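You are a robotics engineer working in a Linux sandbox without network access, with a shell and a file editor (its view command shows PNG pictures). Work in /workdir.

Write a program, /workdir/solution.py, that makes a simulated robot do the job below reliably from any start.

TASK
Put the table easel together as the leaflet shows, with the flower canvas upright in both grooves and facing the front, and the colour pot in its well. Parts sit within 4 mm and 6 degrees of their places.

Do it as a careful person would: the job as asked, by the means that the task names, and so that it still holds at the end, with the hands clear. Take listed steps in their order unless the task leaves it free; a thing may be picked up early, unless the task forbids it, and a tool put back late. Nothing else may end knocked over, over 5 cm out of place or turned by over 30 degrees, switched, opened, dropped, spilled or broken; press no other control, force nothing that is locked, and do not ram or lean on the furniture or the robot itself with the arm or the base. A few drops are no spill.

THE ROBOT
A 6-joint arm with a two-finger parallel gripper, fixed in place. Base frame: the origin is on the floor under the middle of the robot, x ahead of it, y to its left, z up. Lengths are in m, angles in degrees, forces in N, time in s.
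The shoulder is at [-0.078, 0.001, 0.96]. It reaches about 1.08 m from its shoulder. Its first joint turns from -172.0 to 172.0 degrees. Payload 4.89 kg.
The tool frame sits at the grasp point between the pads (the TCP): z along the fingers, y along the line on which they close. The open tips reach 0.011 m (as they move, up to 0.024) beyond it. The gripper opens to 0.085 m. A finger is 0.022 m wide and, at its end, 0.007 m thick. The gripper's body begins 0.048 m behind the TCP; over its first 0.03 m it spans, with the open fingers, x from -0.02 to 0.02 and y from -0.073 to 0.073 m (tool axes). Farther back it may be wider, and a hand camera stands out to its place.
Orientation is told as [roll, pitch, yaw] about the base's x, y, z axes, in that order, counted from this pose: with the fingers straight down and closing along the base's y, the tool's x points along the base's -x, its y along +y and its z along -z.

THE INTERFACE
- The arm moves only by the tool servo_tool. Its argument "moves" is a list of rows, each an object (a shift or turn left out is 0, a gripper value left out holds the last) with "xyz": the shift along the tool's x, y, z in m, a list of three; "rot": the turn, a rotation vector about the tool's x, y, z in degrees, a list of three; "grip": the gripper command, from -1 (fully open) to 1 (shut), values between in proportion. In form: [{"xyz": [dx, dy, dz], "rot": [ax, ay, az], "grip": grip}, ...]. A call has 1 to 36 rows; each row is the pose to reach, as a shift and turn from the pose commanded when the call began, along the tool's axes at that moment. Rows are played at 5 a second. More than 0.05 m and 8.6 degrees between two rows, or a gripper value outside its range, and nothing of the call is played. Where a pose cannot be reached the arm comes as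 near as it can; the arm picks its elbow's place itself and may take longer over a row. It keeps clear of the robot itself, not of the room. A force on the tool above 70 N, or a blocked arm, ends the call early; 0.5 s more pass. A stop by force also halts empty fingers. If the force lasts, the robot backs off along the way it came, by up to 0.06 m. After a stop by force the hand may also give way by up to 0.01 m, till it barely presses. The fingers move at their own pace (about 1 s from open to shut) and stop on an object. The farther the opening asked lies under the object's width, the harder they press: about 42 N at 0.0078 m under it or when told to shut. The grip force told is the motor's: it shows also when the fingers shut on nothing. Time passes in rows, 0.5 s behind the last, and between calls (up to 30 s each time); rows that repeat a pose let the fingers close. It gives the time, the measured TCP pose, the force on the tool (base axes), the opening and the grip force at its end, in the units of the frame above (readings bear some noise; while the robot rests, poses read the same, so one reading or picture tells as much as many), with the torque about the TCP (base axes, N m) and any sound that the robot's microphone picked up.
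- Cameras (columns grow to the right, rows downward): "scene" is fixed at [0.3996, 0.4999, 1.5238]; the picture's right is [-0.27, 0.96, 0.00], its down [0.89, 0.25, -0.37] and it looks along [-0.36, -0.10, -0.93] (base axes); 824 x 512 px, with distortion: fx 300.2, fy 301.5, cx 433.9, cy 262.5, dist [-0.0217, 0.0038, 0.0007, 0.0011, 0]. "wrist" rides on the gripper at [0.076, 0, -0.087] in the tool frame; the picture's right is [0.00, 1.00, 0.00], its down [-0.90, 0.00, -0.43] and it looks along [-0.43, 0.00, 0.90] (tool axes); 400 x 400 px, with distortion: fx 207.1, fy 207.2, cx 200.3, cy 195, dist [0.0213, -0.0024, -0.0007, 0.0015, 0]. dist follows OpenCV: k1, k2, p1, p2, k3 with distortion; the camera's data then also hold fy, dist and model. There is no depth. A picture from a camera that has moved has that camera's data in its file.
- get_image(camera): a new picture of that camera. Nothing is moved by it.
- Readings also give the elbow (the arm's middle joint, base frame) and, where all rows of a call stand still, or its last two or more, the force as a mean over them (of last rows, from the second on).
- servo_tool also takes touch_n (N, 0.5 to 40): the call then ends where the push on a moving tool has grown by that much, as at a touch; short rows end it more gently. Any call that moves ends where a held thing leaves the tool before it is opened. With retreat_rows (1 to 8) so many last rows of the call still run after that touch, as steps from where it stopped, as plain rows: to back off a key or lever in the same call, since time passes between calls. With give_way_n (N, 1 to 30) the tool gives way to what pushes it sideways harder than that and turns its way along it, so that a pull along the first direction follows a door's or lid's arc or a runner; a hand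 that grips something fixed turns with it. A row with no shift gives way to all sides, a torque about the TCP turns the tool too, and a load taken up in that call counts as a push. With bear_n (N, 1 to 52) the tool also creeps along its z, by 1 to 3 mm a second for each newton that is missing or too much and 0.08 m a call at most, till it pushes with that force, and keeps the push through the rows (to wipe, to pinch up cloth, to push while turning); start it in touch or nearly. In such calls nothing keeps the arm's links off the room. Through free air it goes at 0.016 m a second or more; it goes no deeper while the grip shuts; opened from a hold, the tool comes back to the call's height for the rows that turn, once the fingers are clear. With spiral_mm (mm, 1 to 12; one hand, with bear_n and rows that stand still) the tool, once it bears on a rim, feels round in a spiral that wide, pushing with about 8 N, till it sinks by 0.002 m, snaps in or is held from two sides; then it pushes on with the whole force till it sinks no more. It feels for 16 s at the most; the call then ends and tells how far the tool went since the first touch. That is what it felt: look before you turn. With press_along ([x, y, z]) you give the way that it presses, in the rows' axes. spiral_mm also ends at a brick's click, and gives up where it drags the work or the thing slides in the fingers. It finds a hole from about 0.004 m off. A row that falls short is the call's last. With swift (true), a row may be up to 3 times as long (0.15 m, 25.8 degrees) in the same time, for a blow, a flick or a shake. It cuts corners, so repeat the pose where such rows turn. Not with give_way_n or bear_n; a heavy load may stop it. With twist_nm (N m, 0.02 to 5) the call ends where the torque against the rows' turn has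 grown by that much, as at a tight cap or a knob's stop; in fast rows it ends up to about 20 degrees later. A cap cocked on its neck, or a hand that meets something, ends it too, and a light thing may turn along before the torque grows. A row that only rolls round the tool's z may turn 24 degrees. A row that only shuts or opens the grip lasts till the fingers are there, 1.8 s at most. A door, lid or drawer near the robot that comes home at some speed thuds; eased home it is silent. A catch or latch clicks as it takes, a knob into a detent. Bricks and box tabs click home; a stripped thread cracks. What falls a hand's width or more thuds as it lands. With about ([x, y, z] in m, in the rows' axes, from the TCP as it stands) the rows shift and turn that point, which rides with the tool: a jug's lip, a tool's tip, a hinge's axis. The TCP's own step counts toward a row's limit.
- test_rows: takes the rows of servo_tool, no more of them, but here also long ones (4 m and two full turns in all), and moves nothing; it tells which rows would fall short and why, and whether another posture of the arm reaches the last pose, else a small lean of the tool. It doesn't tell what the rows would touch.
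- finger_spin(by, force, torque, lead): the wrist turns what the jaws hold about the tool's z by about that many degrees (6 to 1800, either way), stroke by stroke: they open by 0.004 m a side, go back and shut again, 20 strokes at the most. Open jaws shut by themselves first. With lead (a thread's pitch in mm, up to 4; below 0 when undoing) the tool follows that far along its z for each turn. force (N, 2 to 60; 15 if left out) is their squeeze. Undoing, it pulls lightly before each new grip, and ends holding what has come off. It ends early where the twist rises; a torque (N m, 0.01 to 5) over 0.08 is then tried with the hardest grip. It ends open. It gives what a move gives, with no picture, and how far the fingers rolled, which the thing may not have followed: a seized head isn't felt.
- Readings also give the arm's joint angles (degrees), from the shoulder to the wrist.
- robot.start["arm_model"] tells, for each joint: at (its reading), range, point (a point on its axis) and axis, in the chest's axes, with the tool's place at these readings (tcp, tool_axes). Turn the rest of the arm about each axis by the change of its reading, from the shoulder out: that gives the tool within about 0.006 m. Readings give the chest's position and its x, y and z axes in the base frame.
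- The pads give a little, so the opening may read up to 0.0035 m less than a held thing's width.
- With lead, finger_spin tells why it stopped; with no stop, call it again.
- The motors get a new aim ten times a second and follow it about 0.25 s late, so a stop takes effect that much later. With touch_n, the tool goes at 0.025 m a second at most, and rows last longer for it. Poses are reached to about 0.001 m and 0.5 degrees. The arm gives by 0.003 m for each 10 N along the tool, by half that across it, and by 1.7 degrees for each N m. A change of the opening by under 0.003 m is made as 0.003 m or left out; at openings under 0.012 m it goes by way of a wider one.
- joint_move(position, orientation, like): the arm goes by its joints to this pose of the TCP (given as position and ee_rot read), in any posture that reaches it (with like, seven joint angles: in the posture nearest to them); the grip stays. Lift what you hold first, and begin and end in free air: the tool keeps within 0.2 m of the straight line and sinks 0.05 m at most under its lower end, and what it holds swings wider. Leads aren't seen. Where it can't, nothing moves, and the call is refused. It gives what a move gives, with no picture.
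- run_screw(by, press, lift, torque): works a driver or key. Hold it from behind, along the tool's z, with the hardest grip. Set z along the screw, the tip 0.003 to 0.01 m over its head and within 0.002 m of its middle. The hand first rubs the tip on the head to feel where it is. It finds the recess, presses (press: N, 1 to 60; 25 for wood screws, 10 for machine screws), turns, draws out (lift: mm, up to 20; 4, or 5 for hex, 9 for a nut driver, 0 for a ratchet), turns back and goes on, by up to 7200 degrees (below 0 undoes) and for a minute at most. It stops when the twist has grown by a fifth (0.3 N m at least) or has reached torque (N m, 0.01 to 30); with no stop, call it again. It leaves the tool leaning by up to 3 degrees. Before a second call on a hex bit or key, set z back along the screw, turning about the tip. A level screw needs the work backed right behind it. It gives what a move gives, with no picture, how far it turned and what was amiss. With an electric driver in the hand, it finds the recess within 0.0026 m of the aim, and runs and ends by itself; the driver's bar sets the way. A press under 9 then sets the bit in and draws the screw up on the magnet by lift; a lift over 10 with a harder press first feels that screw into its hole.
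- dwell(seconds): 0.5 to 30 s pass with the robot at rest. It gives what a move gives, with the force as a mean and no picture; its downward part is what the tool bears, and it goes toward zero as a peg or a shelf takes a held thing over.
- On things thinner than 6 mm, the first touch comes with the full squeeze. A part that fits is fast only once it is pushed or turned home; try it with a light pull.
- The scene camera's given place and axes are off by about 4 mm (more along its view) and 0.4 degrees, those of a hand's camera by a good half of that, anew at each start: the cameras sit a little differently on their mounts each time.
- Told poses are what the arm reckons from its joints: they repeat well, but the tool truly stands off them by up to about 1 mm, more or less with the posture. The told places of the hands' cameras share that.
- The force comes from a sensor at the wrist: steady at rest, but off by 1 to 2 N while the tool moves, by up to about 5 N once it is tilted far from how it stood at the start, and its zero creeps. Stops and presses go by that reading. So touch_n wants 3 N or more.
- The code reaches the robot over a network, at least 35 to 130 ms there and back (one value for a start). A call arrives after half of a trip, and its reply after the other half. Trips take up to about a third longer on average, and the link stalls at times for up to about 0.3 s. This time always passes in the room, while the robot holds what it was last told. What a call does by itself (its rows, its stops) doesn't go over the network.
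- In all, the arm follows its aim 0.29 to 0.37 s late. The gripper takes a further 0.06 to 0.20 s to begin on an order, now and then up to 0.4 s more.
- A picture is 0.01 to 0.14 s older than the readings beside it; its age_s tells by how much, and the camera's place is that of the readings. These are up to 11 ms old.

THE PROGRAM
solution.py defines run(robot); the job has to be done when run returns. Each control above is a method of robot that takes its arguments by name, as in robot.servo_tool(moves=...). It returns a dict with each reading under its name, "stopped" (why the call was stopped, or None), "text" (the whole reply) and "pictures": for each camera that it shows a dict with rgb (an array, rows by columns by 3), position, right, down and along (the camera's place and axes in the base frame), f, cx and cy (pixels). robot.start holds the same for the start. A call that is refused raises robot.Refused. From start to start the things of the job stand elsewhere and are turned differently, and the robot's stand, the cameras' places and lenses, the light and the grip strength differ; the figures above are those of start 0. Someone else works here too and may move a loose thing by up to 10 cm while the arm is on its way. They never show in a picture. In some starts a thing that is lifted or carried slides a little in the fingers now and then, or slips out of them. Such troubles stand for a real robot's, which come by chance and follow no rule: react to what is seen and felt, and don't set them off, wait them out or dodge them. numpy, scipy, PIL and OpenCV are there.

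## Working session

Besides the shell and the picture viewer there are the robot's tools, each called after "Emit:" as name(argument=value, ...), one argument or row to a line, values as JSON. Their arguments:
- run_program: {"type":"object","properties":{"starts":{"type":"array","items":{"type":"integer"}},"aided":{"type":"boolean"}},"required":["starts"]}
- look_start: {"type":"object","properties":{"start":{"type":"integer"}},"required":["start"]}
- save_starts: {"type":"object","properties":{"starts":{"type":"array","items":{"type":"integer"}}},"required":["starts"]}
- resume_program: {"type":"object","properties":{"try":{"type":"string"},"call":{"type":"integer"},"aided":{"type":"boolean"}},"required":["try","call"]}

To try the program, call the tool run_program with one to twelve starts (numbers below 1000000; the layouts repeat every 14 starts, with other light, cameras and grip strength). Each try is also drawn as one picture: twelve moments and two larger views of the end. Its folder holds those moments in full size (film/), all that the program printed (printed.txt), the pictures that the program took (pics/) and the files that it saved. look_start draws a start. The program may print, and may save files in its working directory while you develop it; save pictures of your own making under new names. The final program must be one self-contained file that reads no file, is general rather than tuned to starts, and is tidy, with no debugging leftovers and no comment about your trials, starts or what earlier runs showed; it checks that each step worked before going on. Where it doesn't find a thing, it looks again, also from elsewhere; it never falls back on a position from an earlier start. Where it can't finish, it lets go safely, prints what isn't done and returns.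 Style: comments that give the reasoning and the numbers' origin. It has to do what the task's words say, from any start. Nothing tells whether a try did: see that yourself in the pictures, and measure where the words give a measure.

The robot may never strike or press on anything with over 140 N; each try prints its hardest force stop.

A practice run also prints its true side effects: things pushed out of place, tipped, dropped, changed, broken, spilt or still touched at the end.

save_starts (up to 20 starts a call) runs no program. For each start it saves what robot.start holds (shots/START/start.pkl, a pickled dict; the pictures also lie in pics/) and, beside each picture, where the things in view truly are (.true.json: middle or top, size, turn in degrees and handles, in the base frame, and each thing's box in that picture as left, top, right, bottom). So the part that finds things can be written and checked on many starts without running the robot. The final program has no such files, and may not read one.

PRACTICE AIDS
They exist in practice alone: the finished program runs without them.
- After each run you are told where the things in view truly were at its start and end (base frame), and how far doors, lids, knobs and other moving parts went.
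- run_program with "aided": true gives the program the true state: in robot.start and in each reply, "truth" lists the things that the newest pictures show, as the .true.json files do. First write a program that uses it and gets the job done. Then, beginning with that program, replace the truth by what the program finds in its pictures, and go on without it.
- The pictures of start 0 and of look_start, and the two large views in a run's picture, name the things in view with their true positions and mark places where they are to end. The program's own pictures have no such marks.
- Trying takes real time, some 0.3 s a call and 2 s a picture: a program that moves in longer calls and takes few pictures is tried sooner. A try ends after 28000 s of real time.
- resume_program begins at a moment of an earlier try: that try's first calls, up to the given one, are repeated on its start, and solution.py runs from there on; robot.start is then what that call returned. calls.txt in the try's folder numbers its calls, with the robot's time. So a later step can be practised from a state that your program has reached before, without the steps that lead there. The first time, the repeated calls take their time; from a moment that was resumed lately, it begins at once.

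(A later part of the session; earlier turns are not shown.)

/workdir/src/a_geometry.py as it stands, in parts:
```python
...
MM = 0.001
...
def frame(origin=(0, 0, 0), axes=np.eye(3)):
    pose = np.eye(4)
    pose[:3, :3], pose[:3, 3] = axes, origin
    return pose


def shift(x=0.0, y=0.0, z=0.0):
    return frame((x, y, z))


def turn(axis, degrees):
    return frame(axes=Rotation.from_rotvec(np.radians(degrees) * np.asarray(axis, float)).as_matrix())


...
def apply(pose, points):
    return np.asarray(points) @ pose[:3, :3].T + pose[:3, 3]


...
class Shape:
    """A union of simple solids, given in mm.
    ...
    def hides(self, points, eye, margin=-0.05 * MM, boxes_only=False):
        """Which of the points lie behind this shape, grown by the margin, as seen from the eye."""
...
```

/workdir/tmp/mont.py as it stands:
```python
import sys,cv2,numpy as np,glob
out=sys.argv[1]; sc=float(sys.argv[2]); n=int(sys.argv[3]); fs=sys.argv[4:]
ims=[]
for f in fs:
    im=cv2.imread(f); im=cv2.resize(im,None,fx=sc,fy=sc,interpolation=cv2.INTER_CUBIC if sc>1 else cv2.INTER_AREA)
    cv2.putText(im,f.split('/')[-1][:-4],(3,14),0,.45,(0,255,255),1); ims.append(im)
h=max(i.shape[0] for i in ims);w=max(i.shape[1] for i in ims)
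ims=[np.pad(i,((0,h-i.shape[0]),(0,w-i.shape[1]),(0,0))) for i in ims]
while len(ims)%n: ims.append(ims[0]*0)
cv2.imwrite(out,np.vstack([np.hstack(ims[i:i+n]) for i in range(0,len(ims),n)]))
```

```bash
cd /workdir && cat tmp/lib0.py && ls shots/0 shots/0/pics && cat shots/0/pics/*wrist*.true.json | head -c 5000; python3 - <<'E'
import pickle
s=pickle.load(open('/workdir/shots/0/start.pkl','rb'))
for k,v in s.items():
    if k=='pictures':
        for c,p in v.items(): print(c,{a:(b if a!='rgb' else b.shape) for a,b in p.items()})
    else: print(k,v)
E
```

```text
import numpy as np, cv2, pickle, time
from scipy.spatial.transform import Rotation as Rot
DOWN=np.diag([-1.,1.,-1.])
def ori(yaw=0,pitch=0,roll=0): return Rot.from_euler('xyz',[roll,pitch,yaw],degrees=True).as_matrix()@DOWN
CAM=np.array([0.076,0,-0.087]); LOOK=np.array([-0.4315,0,0.9021])
class Arm:
    def __init__(s,robot):
        s.r=robot; s.take(robot.start); s.sync(); s.n=0; s.log=[]
    def take(s,o):
        s.o=o; s.p=np.array(o['position']); e=o['ee_rot']; s.R=ori(e[2],e[1],e[0]); s.f=np.array(o['wrist_force'])
    def sync(s): s.cp=s.p.copy(); s.cR=s.R.copy()
    def go(s,p=None,R=None,grip=None,step=.04,turn=8.,hold=0,**kw):
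        p=s.cp if p is None else np.array(p,float); R=s.cR if R is None else R
        while True:
            d=s.cR.T@(p-s.cp); rv=Rot.from_matrix(s.cR.T@R).as_rotvec(degrees=True)
            n=max(1,int(np.ceil(max(np.linalg.norm(d)/step,np.linalg.norm(rv)/turn)-1e-9)))
            m=min(n,36-hold); rows=[]
            for i in list(range(1,m+1))+[m]*(hold if m==n else 0):
                row={'xyz':(d*i/n).tolist(),'rot':(rv*i/n).tolist()}
                if grip is not None: row['grip']=grip
                rows.append(row)
            t=time.time()
            o=s.r.servo_tool(moves=rows,**kw); s.take(o)
            s.cp=s.cp+s.cR@d*m/n; s.cR=s.cR@Rot.from_rotvec(rv*m/n,degrees=True).as_matrix()
            print('go t=%.1f'%o['clock'],np.round(s.cp,4),'err',np.round((s.p-s.cp)*1000,1),np.round(Rot.from_matrix(s.R@s.cR.T).as_rotvec(degrees=True),2),'F',o['wrist_force'],o['torque'],'gap',o['finger_gap'],o['finger_force'],o['stopped'],list(o.get('pictures',{})),'%.1fs'%(time.time()-t))
            if o['stopped']: print(o['text']); s.sync(); return o
            if np.linalg.norm(s.p-s.cp)>.004: print("SHORT",o["text"]); s.sync(); return o
            if m==n: return o
    def look(s,tgt,dist,R):
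        return s.go(np.array(tgt)-R@(CAM+LOOK*dist),R,hold=1)
    def snap(s,name='',cam='wrist'):
        o=s.r.get_image(camera=cam); p=o['pictures'][cam]
        s.log.append(dict(name=name,pic=p,p=s.p,R=s.R,truth=o.get('truth')))
        pickle.dump(s.log,open('log.pkl','wb'))
        return o
shots/0:
pics
start.pkl

shots/0/pics:
000_scene.json
000_scene.png
000_scene.true.json
000_wrist.json
000_wrist.png
000_wrist.true.json
{"time_s": 0.0, "things": [{"name": "easel post", "centre": [0.355, 0.677, 0.834], "size": [0.012, 0.012, 0.17], "yaw": 0.0, "tilt": 0, "foot_top_z": [0.749, 0.919], "box": [251, 325, 260, 343]}, {"name": "post knob", "centre": [0.231, 0.562, 0.763], "size": [0.024, 0.024, 0.028], "yaw": 74.0, "tilt": 0, "foot_top_z": [0.749, 0.777], "box": [200, 275, 211, 292]}, {"name": "easel post", "centre": [0.285, 0.677, 0.834], "size": [0.012, 0.012, 0.17], "yaw": 0.0, "tilt": 0, "foot_top_z": [0.749, 0.919], "box": [254, 305, 272, 350]}, {"name": "post knob", "centre": [0.338, 0.644, 0.763], "size": [0.024, 0.024, 0.028], "yaw": -180.0, "tilt": 0, "foot_top_z": [0.749, 0.777], "box": [233, 307, 245, 323]}, {"name": "easel ledge", "centre": [0.345, 0.493, 0.759], "size": [0.184, 0.076, 0.02], "yaw": 0.0, "tilt": 0, "foot_top_z": [0.749, 0.769], "box": [160, 286, 193, 336]}, {"name": "sealed colour pot", "centre": [0.545, 0.497, 0.769], "size": [0.031, 0.031, 0.04], "yaw": 0.0, "tilt": 0, "foot_top_z": [0.749, 0.788]}]}stopped None
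text clock: 0.0
position: [-0.0708, 0.5496, 1.0056]
ee_rot: [0.0, 0.0, 0.0]
wrist_force: [0.0, 0.0, 0.0]
torque: [0.0, 0.0, 0.0]
finger_gap: 0.0851
finger_force: 0.0
joint angles: [89.7, 10.7, 0.0, 98.7, 109.4, 90.0, 89.7]
elbow: [0.053, 0.079, 1.3779]
chest position: [-0.0, 0.0, 0.9598]
chest axes: [[1.0, -0.0002, 0.0], [0.0002, 1.0, 0.0], [0.0, 0.0, 1.0]]
clock 0.0
position [-0.0708, 0.5496, 1.0056]
ee_rot [0.0, 0.0, 0.0]
wrist_force [0.0, 0.0, 0.0]
torque [0.0, 0.0, 0.0]
finger_gap 0.0851
finger_force 0.0
joint angles [89.7, 10.7, 0.0, 98.7, 109.4, 90.0, 89.7]
elbow [0.053, 0.079, 1.3779]
chest position [-0.0, 0.0, 0.9598]
chest axes [[1.0, -0.0002, 0.0], [0.0002, 1.0, 0.0], [0.0, 0.0, 1.0]]
scene {'position': array([0.3996, 0.4999, 1.5238]), 'right': array([-0.2719,  0.9623,  0.    ]), 'down': array([ 0.8922,  0.252 , -0.3748]), 'along': array([-0.3607, -0.1019, -0.9271]), 'f': 300.2, 'cx': 433.9, 'cy': 262.5, 'fy': 301.5, 'dist': array([-0.0217,  0.0038,  0.0007,  0.0011,  0.    ]), 'model': 'radial', 'age_s': 0.104, 'rgb': (512, 824, 3)}
wrist {'position': array([-0.146 ,  0.5488,  1.0913]), 'right': array([-9.0e-04,  1.0e+00,  2.4e-03]), 'down': array([ 9.021e-01, -2.000e-04,  4.315e-01]), 'along': array([ 0.4315,  0.0026, -0.9021]), 'f': 207.1, 'cx': 200.3, 'cy': 195.0, 'fy': 207.2, 'dist': array([ 0.0213, -0.0024, -0.0007,  0.0015,  0.    ]), 'model': 'radial', 'age_s': 0.031, 'rgb': (400, 400, 3)}
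arm_model {'at': [89.68, 10.7, 0.0, 98.7, 109.44, 90.03, 89.68], 'range': [[-170.0, 170.0], [-95.0, 112.0], [0.0, 0.0], [2.0, 164.0], [-66.0, 273.0], [-170.0, 170.0], [-175.0, 175.0]], 'point': [[0.06, 0.0, 0.0], [-0.078, 0.0008, 0.0], [-0.078, 0.0008, 0.0], [0.0534, 0.079, 0.4176], [0.0555, 0.4487, 0.2874], [-0.0715, 0.4494, 0.2874], [-0.0709, 0.5495, 0.1875]], 'axis': [[0.0, 0.0, 1.0], [-1.0, 0.0055, 0.0], [0.0, 0.0, 0.0], [-1.0, 0.0055, 0.0], [1.0, -0.0055, 0.0], [-0.0055, -1.0, -0.0008], [0.0005, 0.0008, -1.0]], 'slides': [False, False, False, False, False, False, False], 'tcp': [-0.0709, 0.5496, 0.0455], 'tool_axes': [[-1.0, 0.0, -0.0005], [0.0, 1.0, 0.0008], [0.0005, 0.0008, -1.0]]}
```

```bash
cd /workdir && python3 tmp/mont.py tmp/a.png 1 4 $(for i in 0 1 2 3 4 5 6 7 8 9 10 11 12 13 47 55; do ls shots/$i/pics/*wrist.png; done) && python3 tmp/mont.py tmp/b.png 0.7 3 $(for i in 0 1 2 3 4 5 6 7 8 9 10 11 12 13 47; do ls shots/$i/pics/*scene.png; done)
```

```text
(no output)
```

View /workdir/tmp/a.png

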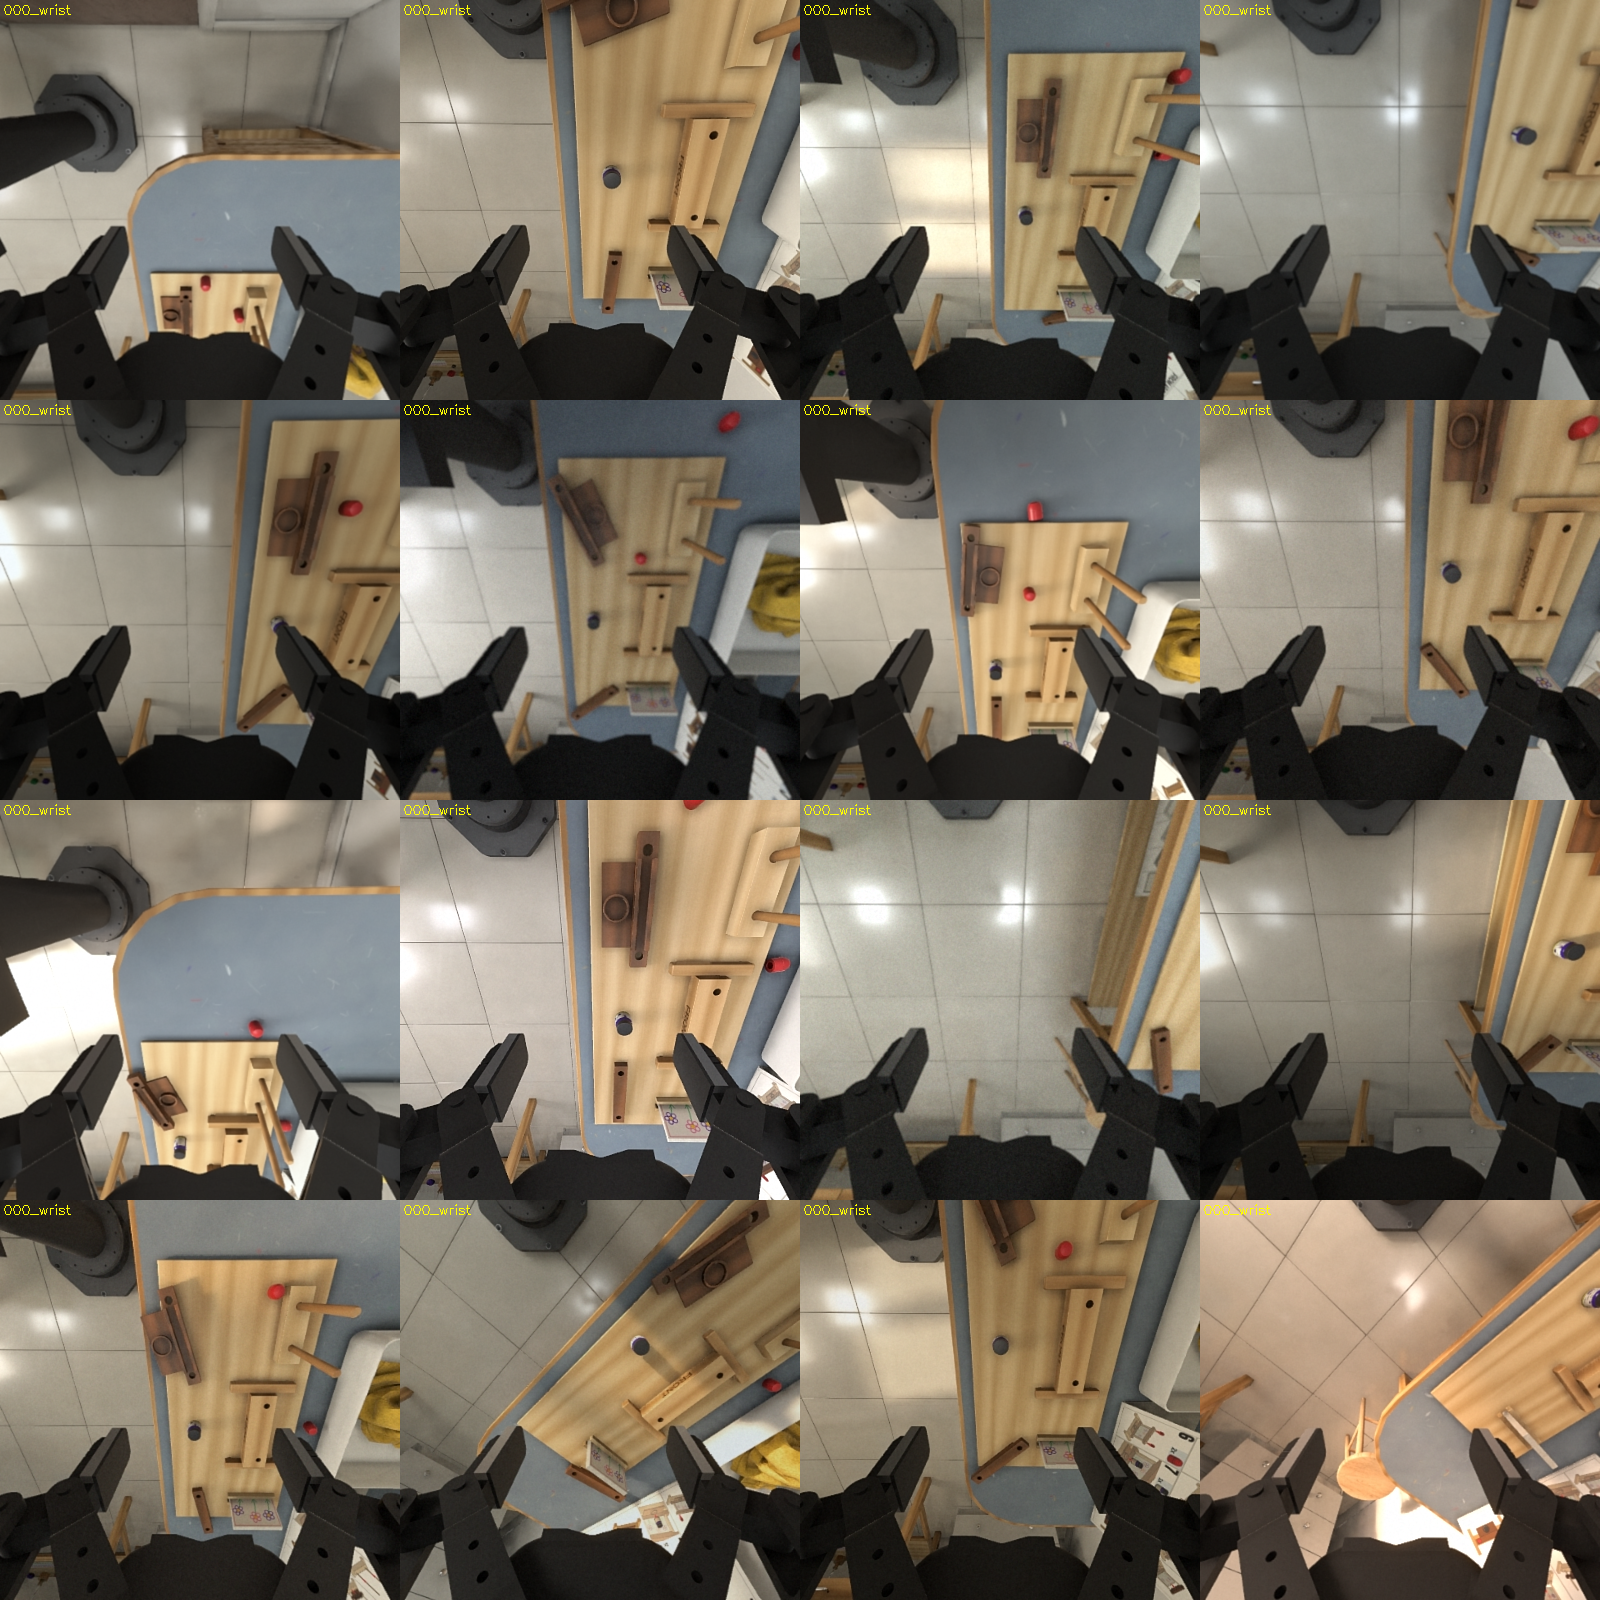

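View /workdir/tmp/b.png

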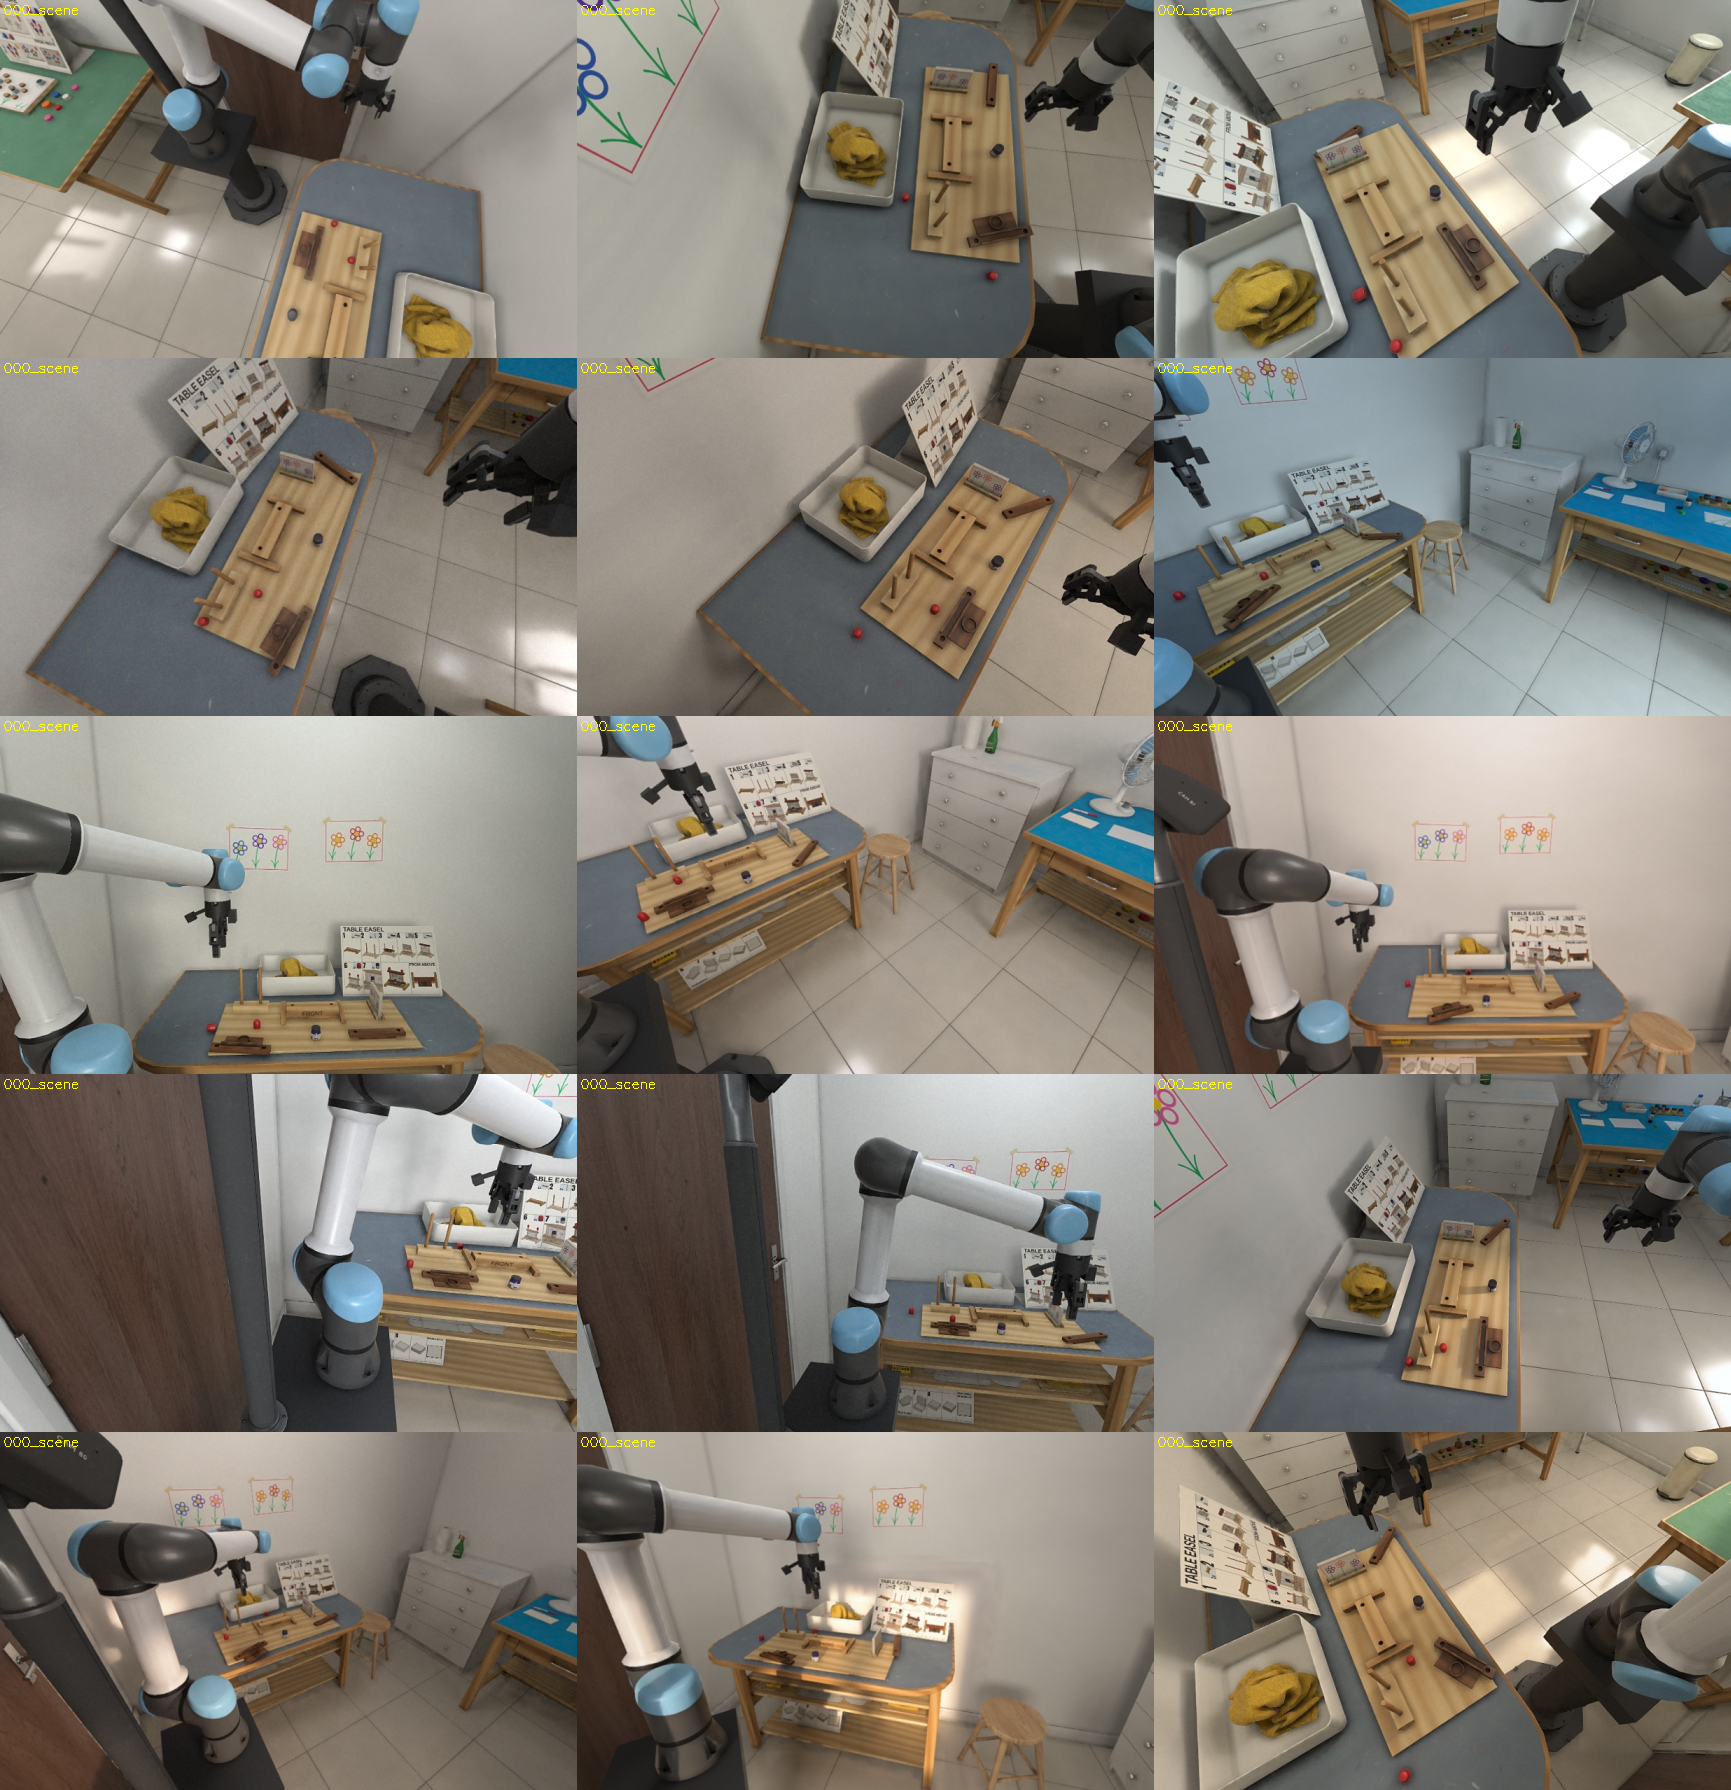

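```bash
cd /workdir && python3 - <<'E'
import pickle,json
L=pickle.load(open('runs/007_start7/log.pkl','rb'))
for t in L[-1]['truth']: print(t)
print()
for t in json.load(open('shots/1/pics/000_scene.true.json'))['things']: print(t)
import numpy as np
for n in range(14):
    s=pickle.load(open(f'shots/{n}/start.pkl','rb'))
    print(n,s['position'],s['chest position'],s['chest axes'][0],s['pictures']['scene']['position'],s['joint angles'])
L=pickle.load(open('runs/005_start2/log.pkl','rb'))
print([(i,l['name'],l['pic']['rgb'].shape[0]) for i,l in enumerate(L)])
E
cat runs/007_start7/printed.txt | tail -40
```

```text
{'name': 'easel post', 'centre': [0.566, 0.547, 0.84], 'size': [0.012, 0.012, 0.17], 'yaw': 0.0, 'tilt': 1, 'foot_top_z': [0.755, 0.925]}
{'name': 'post knob', 'centre': [0.42, 0.547, 0.925], 'size': [0.024, 0.024, 0.028], 'yaw': -44.0, 'tilt': 1, 'foot_top_z': [0.911, 0.939]}
{'name': 'easel post', 'centre': [0.422, 0.547, 0.84], 'size': [0.012, 0.012, 0.17], 'yaw': -7.0, 'tilt': 1, 'foot_top_z': [0.755, 0.925]}
{'name': 'post knob', 'centre': [0.294, 0.54, 0.763], 'size': [0.024, 0.024, 0.028], 'yaw': -14.0, 'tilt': 0, 'foot_top_z': [0.749, 0.777]}
{'name': 'easel ledge', 'centre': [0.495, 0.523, 0.795], 'size': [0.184, 0.076, 0.02], 'yaw': 0.0, 'tilt': 0, 'foot_top_z': [0.785, 0.805]}
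{'name': 'flower canvas', 'centre': [0.496, 0.546, 0.844], 'size': [0.12, 0.012, 0.09], 'yaw': 0.0, 'tilt': 0, 'foot_top_z': [0.799, 0.889]}
{'name': 'clamp bar', 'centre': [0.492, 0.547, 0.893], 'size': [0.184, 0.028, 0.02], 'yaw': 0.0, 'tilt': 0, 'foot_top_z': [0.883, 0.903]}
{'name': 'sealed colour pot', 'centre': [0.495, 0.507, 0.81], 'size': [0.031, 0.031, 0.04], 'yaw': 9.0, 'tilt': 0, 'foot_top_z': [0.79, 0.829]}
{'name': 'easel foot', 'centre': [0.495, 0.539, 0.767], 'size': [0.23, 0.135, 0.036], 'yaw': 0.0, 'tilt': 0, 'foot_top_z': [0.749, 0.785]}
{'name': 'easel work board', 'centre': [0.495, 0.487, 0.759], 'size': [0.66, 0.3, 0.039], 'yaw': 0.0, 'tilt': 0, 'foot_top_z': [0.74, 0.779]}
{'name': 'painting shirt', 'centre': [0.436, 0.835, 0.776], 'corners': [[0.554, 0.882, 0.752], [0.471, 0.934, 0.746], [0.336, 0.764, 0.748], [0.385, 0.734, 0.748]], 'top_z': 0.855, 'own_corners': [[0.44, 0.756, 0.745], [0.432, 0.828, 0.745], [0.534, 0.884, 0.745], [0.359, 0.78, 0.745]], 'lies_open': 0.21, 'neck': [0.459, 0.919, 0.749]}
{'name': 'washing tub', 'centre': [0.445, 0.832, 0.782], 'size': [0.33, 0.26, 0.085], 'yaw': 0.0, 'tilt': 0, 'foot_top_z': [0.74, 0.825]}

{'name': 'easel post', 'centre': [0.305, 0.527, 0.834], 'size': [0.012, 0.012, 0.17], 'yaw': 0.0, 'tilt': 0, 'foot_top_z': [0.749, 0.919], 'box': [511, 258, 534, 291]}
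{'name': 'post knob', 'centre': [0.122, 0.365, 0.754], 'size': [0.024, 0.024, 0.028], 'yaw': 95.0, 'tilt': 0, 'foot_top_z': [0.74, 0.768], 'box': [584, 388, 601, 402]}
{'name': 'easel post', 'centre': [0.235, 0.527, 0.834], 'size': [0.012, 0.012, 0.17], 'yaw': 0.0, 'tilt': 0, 'foot_top_z': [0.749, 0.919], 'box': [509, 298, 532, 325]}
{'name': 'post knob', 'centre': [0.313, 0.616, 0.754], 'size': [0.024, 0.024, 0.028], 'yaw': 66.0, 'tilt': 0, 'foot_top_z': [0.74, 0.768], 'box': [463, 276, 475, 290]}
{'name': 'easel ledge', 'centre': [0.254, 0.349, 0.759], 'size': [0.184, 0.076, 0.02], 'yaw': 108.0, 'tilt': 0, 'foot_top_z': [0.749, 0.769], 'box': [556, 303, 652, 354]}
{'name': 'flower canvas', 'centre': [0.735, 0.502, 0.794], 'size': [0.12, 0.012, 0.09], 'yaw': -90.0, 'tilt': 0, 'foot_top_z': [0.749, 0.839], 'box': [506, 95, 566, 127]}
{'name': 'clamp bar', 'centre': [0.761, 0.353, 0.759], 'size': [0.184, 0.028, 0.02], 'yaw': -5.0, 'tilt': 0, 'foot_top_z': [0.749, 0.769], 'box': [583, 89, 602, 153]}
{'name': 'sealed colour pot', 'centre': [0.495, 0.347, 0.769], 'size': [0.031, 0.031, 0.04], 'yaw': 0.0, 'tilt': 0, 'foot_top_z': [0.749, 0.788], 'box': [590, 205, 610, 226]}
{'name': 'easel work board', 'centre': [0.495, 0.437, 0.759], 'size': [0.66, 0.3, 0.039], 'yaw': 0.0, 'tilt': 0, 'foot_top_z': [0.74, 0.779], 'box': [477, 96, 632, 377]}
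{'name': 'easel foot', 'centre': [0.495, 0.489, 0.767], 'size': [0.23, 0.135, 0.036], 'yaw': 0.0, 'tilt': 0, 'foot_top_z': [0.749, 0.785], 'box': [499, 162, 566, 263]}
0 [-0.0708, 0.5496, 1.0056] [-0.0, 0.0, 0.9598] [1.0, -0.0002, 0.0] [0.3996 0.4999 1.5238] [89.7, 10.7, 0.0, 98.7, 109.4, 90.0, 89.7]
1 [0.4473, 0.3258, 1.0135] [-0.0001, 0.0, 0.96] [1.0, -0.0002, 0.0] [0.0504 0.6501 1.5238] [24.7, 2.4, 0.0, 106.8, 109.2, 89.9, 24.7]
2 [0.2536, 0.4251, 1.0907] [-0.0002, 0.0, 0.9599] [1.0, -0.0002, 0.0] [0.0506 0.6496 1.364 ] [48.9, -5.6, 0.0, 102.9, 97.4, 90.0, 48.9]
3 [0.469, 0.3072, 1.0953] [-0.0, 0.0001, 0.96] [1.0, -0.0002, 0.0] [0.2208 0.5003 1.3632] [21.7, 0.5, 0.0, 96.4, 97.1, 90.0, 21.8]
4 [0.3833, 0.2872, 1.0302] [0.0001, 0.0001, 0.9601] [1.0, -0.0002, 0.0] [0.0505 0.5003 1.5239] [23.6, -8.9, 0.0, 114.8, 105.8, 90.0, 23.5]
5 [0.2499, 0.4134, 1.1061] [0.0001, -0.0, 0.9599] [1.0, -0.0002, 0.0] [ 0.2208 -0.4993  1.3643] [48.2, -7.6, 0.0, 102.4, 94.9, 90.0, 48.2]
6 [0.1991, 0.4094, 1.0512] [-0.0001, -0.0, 0.9601] [1.0, 0.0, 0.0] [ 0.4    -0.4988  1.3648] [53.2, -9.7, 0.0, 112.3, 102.7, 90.0, 53.2]
7 [0.4514, 0.2844, 1.0335] [-0.0001, -0.0002, 0.96] [1.0, -0.0002, 0.0] [ 0.4005 -0.4993  1.3642] [19.9, -1.5, 0.0, 107.7, 106.2, 90.0, 19.9]
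8 [0.029, 0.4548, 1.0004] [-0.0001, -0.0001, 0.96] [1.0, -0.0002, 0.0] [ 0.4    -0.6488  1.5246] [76.8, -4.1, 0.0, 115.2, 111.2, 90.0, 76.8]
9 [0.4558, 0.402, 1.0163] [0.0002, -0.0001, 0.9598] [1.0, -0.0002, 0.0] [ 0.0496 -0.4974  1.3634] [31.7, 10.2, 0.0, 97.6, 107.7, 90.0, 31.9]
10 [0.5835, 0.1414, 1.027] [0.0, 0.0, 0.9599] [1.0, -0.0002, 0.0] [ 0.2199 -0.6488  1.3647] [0.8, 6.8, 0.0, 99.9, 106.7, 90.0, 0.9]
11 [0.5428, 0.1422, 1.0643] [-0.0001, 0.0001, 0.96] [1.0, -0.0002, 0.0] [0.0508 0.5001 1.524 ] [0.8, 0.0, 0.0, 101.6, 101.8, 89.7, 0.7]
12 [0.2951, 0.4604, 1.0731] [-0.0001, -0.0, 0.9598] [1.0, -0.0002, 0.0] [ 0.0506 -0.4991  1.5243] [48.0, 1.8, 0.0, 98.5, 100.3, 90.1, 47.9]
13 [0.4803, 0.2767, 1.0771] [0.0001, -0.0003, 0.96] [1.0, 0.0, 0.0] [ 0.2206 -0.649   1.3645] [17.9, -0.2, 0.0, 99.9, 99.7, 90.1, 17.9]
[(0, 'hand', 512), (1, 'hand', 512), (2, 'hand', 512), (3, 'hand', 512), (4, 'hand', 512), (5, 'hand', 512), (6, 'gap0.0852', 400), (7, 'gap0.0684', 400), (8, 'gap0.0552', 400), (9, 'gap0.0424', 400), (10, 'gap0.0364', 400), (11, 'gap0.0272', 400), (12, 'gap0.0232', 400), (13, 'gap0.0124', 400), (14, 'gap0.0000', 400)]
stopped in row 7: the force on the tool passed its limit at 70 N (the readings are from after the stop); the commanded pose is now the measured one
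TRUTH [('post knob', [0.423, 0.547, 0.925], -43.0, 0), ('post knob', [0.294, 0.54, 0.763], -15.0, 0)]
GRIP 0 149.6 0.0 33.6 [0.3, 1.9, 3.3] [0.2942, 0.5399, 0.8009] None
go t=151.3 [0.294 0.54  0.98 ] err [-0.5 -0.1 -0.5] [-0.1  0.1 -0. ] F [-0.3, -0.7, -0.2] [0.09, -0.02, -0.03] gap 0.0 33.1 None [] 1.5s
go t=154.4 [0.567 0.547 0.98 ] err [ 0.6 -0.1  0.3] [-0.3  0.1  0.1] F [-0.5, 0.1, 0.2] [-0.04, -0.05, 0.0] gap 0.0 33.4 None [] 1.9s
go t=155.5 [0.567 0.547 0.963] err [-0.6  0.4 -0.1] [ 0.1 -0.3  0.1] F [0.6, 0.2, 0.7] [-0.03, 0.1, -0.02] gap 0.0 33.4 None [] 0.7s
TRUTH [('post knob', [0.423, 0.547, 0.925], -43.0, 0), ('post knob', [0.294, 0.54, 0.763], -14.0, 0)]
REL {'touch_n': 4} 158.3 [0.5672, 0.5475, 0.9486] [-0.3, -0.1, 90.1] [0.3, 0.1, 0.8] [-0.01, 0.06, -0.02] 0.0 stopped in row 10: the force on the tool changed by as much as was asked; the commanded pose now lies on the row's line, as far along as the tool got ['stops so far: 1, the hardest at 70 N', "stopped in row 10: the force on the tool changed by as much as was asked; the commanded pose now lies on the row's line, as far along as the tool got"]
TRUTH [('post knob', [0.423, 0.547, 0.925], -43.0, 0), ('post knob', [0.294, 0.54, 0.763], -14.0, 0)]
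REL {'touch_n': 15} 160.2 [0.5677, 0.5482, 0.9486] [-0.2, -0.1, 90.0] [-0.2, -0.5, 0.8] [0.05, 0.0, -0.01] 0.0 stopped in row 6: the force on the tool changed by as much as was asked; the commanded pose now lies on the row's line, as far along as the tool got ['stops so far: 1, the hardest at 70 N', "stopped in row 6: the force on the tool changed by as much as was asked; the commanded pose now lies on the row's line, as far along as the tool got"]
TRUTH [('post knob', [0.423, 0.547, 0.925], -43.0, 0), ('post knob', [0.294, 0.54, 0.763], -14.0, 0)]
REL {'touch_n': 30} 163.0 [0.5676, 0.5478, 0.9485] [-0.6, -0.2, 90.1] [0.3, 0.2, 3.9] [-0.05, 0.1, -0.03] 0.0 stopped in row 10: the force on the tool changed by as much as was asked; the commanded pose now lies on the row's line, as far along as the tool got ['stops so far: 1, the hardest at 70 N', "stopped in row 10: the force on the tool changed by as much as was asked; the commanded pose now lies on the row's line, as far along as the tool got"]
TRUTH [('post knob', [0.423, 0.547, 0.925], -43.0, 0), ('post knob', [0.294, 0.54, 0.763], -14.0, 0)]
GRIP 0.045 164.8 0.0452 0.1 [-0.4, 0.0, 0.6] [0.5666, 0.5477, 0.9478] None
go t=165.9 [0.5666 0.5477 1.0078] err [ 0.1 -0.2 -0.4] [ 0.1 -0.1 -0.1] F [-0.5, -0.3, 0.0] [0.04, -0.07, -0.03] gap 0.0452 0.0 None [] 0.8s
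TRUTH [('post knob', [0.42, 0.547, 0.925], -44.0, 1), ('post knob', [0.294, 0.54, 0.763], -14.0, 0)]
go t=168.2 [0.499  0.3229 0.9331] err [-0.2 -0.   0.6] [ 0.5  -0.19  0.03] F [0.8, 0.2, 0.8] [-0.03, 0.1, -0.01] gap 0.0552 0.0 None [] 1.0s
go t=169.9 [0.499  0.3742 0.7922] err [ 0.  -0.9 -0.9] [-0.2   0.09 -0.07] F [-0.3, 0.8, 1.5] [-0.15, -0.05, -0.06] gap 0.0552 0.1 None [] 0.8s
TRUTH [('sealed colour pot', [0.499, 0.379, 0.769], 16.0, 0)]
GRIP 0 171.5 0.0312 41.3 [-0.3, 0.6, 1.7] [0.499, 0.3732, 0.7914] None
go t=172.8 [0.499  0.3742 0.8722] err [-0.5  0.1 -0.2] [-0.2   0.19 -0.03] F [0.0, 0.1, -0.4] [0.0, 0.01, -0.06] gap 0.0312 42.0 None [] 1.2s
go t=174.3 [0.495  0.5022 0.8627] err [0.  0.5 0.1] [-0.2  0.   0. ] F [-0.2, -0.6, -0.4] [0.11, -0.05, -0.06] gap 0.0312 42.2 None [] 1.2s
go t=175.4 [0.495  0.5022 0.8477] err [ 0.9 -0.  -0.9] [ 0.1  -0.28 -0.  ] F [-0.7, 0.5, 0.8] [-0.12, -0.1, -0.08] gap 0.0312 41.7 None [] 1.3s
TRUTH [('sealed colour pot', [0.496, 0.508, 0.824], 16.0, 0)]
REL {'touch_n': 4} 177.2 [0.4957, 0.502, 0.8384] [-0.2, -20.1, 90.1] [-0.5, -0.1, 0.4] [-0.06, -0.04, -0.06] 0.0312 stopped in row 5: the force on the tool changed by as much as was asked; the commanded pose now lies on the row's line, as far along as the tool got ['stops so far: 1, the hardest at 70 N', "stopped in row 5: the force on the tool changed by as much as was asked; the commanded pose now lies on the row's line, as far along as the tool got"]
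TRUTH [('sealed colour pot', [0.496, 0.508, 0.816], 16.0, 0)]
GRIP 0.055 178.7 0.0556 0.1 [-0.2, 0.4, 0.8] [0.4956, 0.502, 0.8384] None
go t=180.0 [0.4956 0.4678 0.9324] err [-0.5 -0.3  0.5] [ 0.   -0.09 -0.03] F [-0.2, 0.9, 0.0] [-0.1, -0.03, -0.06] gap 0.0556 0.0 None [] 0.7s
Traceback (most recent call last):
  File "solution.py", line 66, in run
    a.mv(T+[0,0,.03]); a.mv(T+[0,0,.015],hold=1); a.tr('pot'); a.down(.02,4); a.tr('pot'); a.grip(.055); a.mv(a.p-ax*.1); a.tr('')
                                                                                                                          ~~~~^^^^
  File "solution.py", line 49, in tr
    o=s.snap(name); print('TRUTH',[(t['name'],t['centre'],t['yaw'],t['tilt']) for t in o.get('truth',[]) if name in t['name']])
                                                          ~^^^^^^^
KeyError: 'yaw'
```

```bash
cd /workdir && cat > src/b_models.py <<'E'


# ----------------------------------------------------------------------------
# The kit. Sizes were measured with the hand camera. Each part has its origin at its
# underside; x runs to the right as seen from the easel's front, y to the back, z up.
# ----------------------------------------------------------------------------

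def slab(half_width, y0, y1, z0, z1):
    return (-half_width, half_width, y0, y1, z0, z1)


def hole_pair(z, radius):
    return [(side * 72, 0, z, radius) for side in (-1, 1)]


PITCH = 72 * MM        # from the easel's middle to either post
POST_LENGTH = 170 * MM
SOCKET_DEPTH = 30 * MM
KNOB_DEPTH = 14 * MM   # how far a post enters its knob
WELL = np.array([0, -40.5, 5]) * MM  # the well's floor, on the ledge

BOARD = Shape([slab(330, -150, 150, -9, 0)], spacing=8)  # its origin is on its top face
POST_STAND = Shape([slab(63, -20, 20, 0, 30)])
CANVAS_STAND = Shape([slab(65, 7, 14, 0, 13), slab(65, -14, -7, 0, 13)])
FOOT = Shape([slab(95, -34, 18, 0, 36), (95, 115, -75, 60, 0, 22), (-115, -95, -75, 60, 0, 22)],
             rims=hole_pair(36, 6.3))
POST = Shape(lathes=[(0, 0, [(4.8, 0), (6, 1.5), (6, 168.5), (4.8, 170)])], spacing=2)
LEDGE = Shape([slab(92, -14, 14, 0, 14), slab(62, 7, 14, 14, 20), slab(62, -14, -7, 14, 20), slab(60, -62, -14, 0, 5)],
              lathes=[(0, -40.5, [(20, 5.1), (20, 12.5)])], rims=hole_pair(14, 6.8) + [(0, -40.5, 12.5, 16.6)])
CANVAS = Shape([slab(60, -6, 6, 0, 90)])
BAR = Shape([slab(92, -14, 14, 6, 20), slab(62, 7, 14, 0, 6), slab(62, -14, -7, 0, 6)], rims=hole_pair(20, 6.8))
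KNOB = Shape(lathes=[(0, 0, [(12, 0), (12, 19), (11.3, 23), (9, 28)])], spacing=2)
POT = Shape(lathes=[(0, 0, [(15.5, 0), (15.5, 27)]), (0, 0, [(14.4, 29), (14.4, 39.5)])], spacing=2)

# Where the kit's holders sit on the work board. These only tell where to look first.
FOOT_ON_BOARD = shift(0, 0.060)
POST_STAND_ON_BOARD = shift(-0.225, 0.090)
CANVAS_STAND_ON_BOARD = shift(0.240, 0.065) @ turn(Z, -90)
USUAL_BOARD_HEIGHT = 0.749  # a 0.74 m table and the 9 mm board; the true height is measured


def fingertip(gap):
    """How far the tips reach past the TCP: they swing on an arc, 11 mm when open, 24 mm near shut."""
    return (24.6 - 0.0025 * (gap / MM - 12) ** 2) * MM


@functools.cache
def _hand(gap):
    inner, tip = gap / 2, fingertip(gap * MM) / MM
    side = [(-11, 11, inner, inner + 7.5, tip - 18, tip),
            (-11, 11, inner, inner + 13, tip - 38, tip - 18),
            (-20, 20, inner + 2, inner + 24, tip - 56, tip - 38),
            (-20, 20, inner / 2, 62 + gap * 0.14, -85, tip - 56)]
    fingers = side + [(x0, x1, -y1, -y0, z0, z1) for x0, x1, y0, y1, z0, z1 in side]
    palm = [(-20, 20, -35, 35, -85, -48)]
    body = [(0, 0, [(38, -200), (38, -78)])]
    rear = [(-55, -33, -18, 18, -125, -85), (38, 70, -5, 5, -125, -100), (62, 100, -15, 15, -118, -80)]
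    return Shape(fingers + palm, spacing=50), Shape(fingers + palm + rear, body, spacing=50)


def hand(gap):
    """The hand in the tool frame at this opening: the part that the camera sees, and all of it."""
    return _hand(round(gap / MM))
E
sed -i '1s/.*/import functools\nimport itertools/' src/a_geometry.py
cat > tmp/t1.py <<'E'
import pickle
for f in ['a_geometry','b_models']: exec(open(f'src/{f}.py').read())
L=pickle.load(open('runs/005_start2/log.pkl','rb'))[6:]
M0=frame((.0757,0,-.087),np.array([[0,1,0],[-.9026,0,-.4305],[-.4305,0,.9026]]).T)
tiles=[]
for l in L:
    p=l['pic'];K=np.array([[p['f'],0,p['cx']],[0,p['fy'],p['cy']],[0,0,1]])
    im=cv2.undistort(p['rgb'],K,np.array(p['dist']))
    im=(255*(im/255.)**.6).astype(np.uint8)
    u,v=np.meshgrid(np.arange(400),np.arange(400))
    P=apply(M0,np.c_[(u.ravel()-K[0,2])/K[0,0],(v.ravel()-K[1,2])/K[1,1],np.ones(160000)]*.3)
    m=hand(float(l['name'][3:]))[0].hides(P,M0[:3,3],0).reshape(400,400)
    im=cv2.resize(im,None,fx=1.5,fy=1.5);m=cv2.resize(m.astype(np.uint8),None,fx=1.5,fy=1.5)
    cv2.drawContours(im,cv2.findContours(m,cv2.RETR_LIST,cv2.CHAIN_APPROX_NONE)[0],-1,(255,0,0),1)
    tiles.append(im[270:,:,::-1])
cv2.imwrite('tmp/a.png',np.vstack([np.hstack(tiles[i:i+3]) for i in (0,3,6)]))
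E
python3 tmp/t1.py
```

```text
(no output)
```

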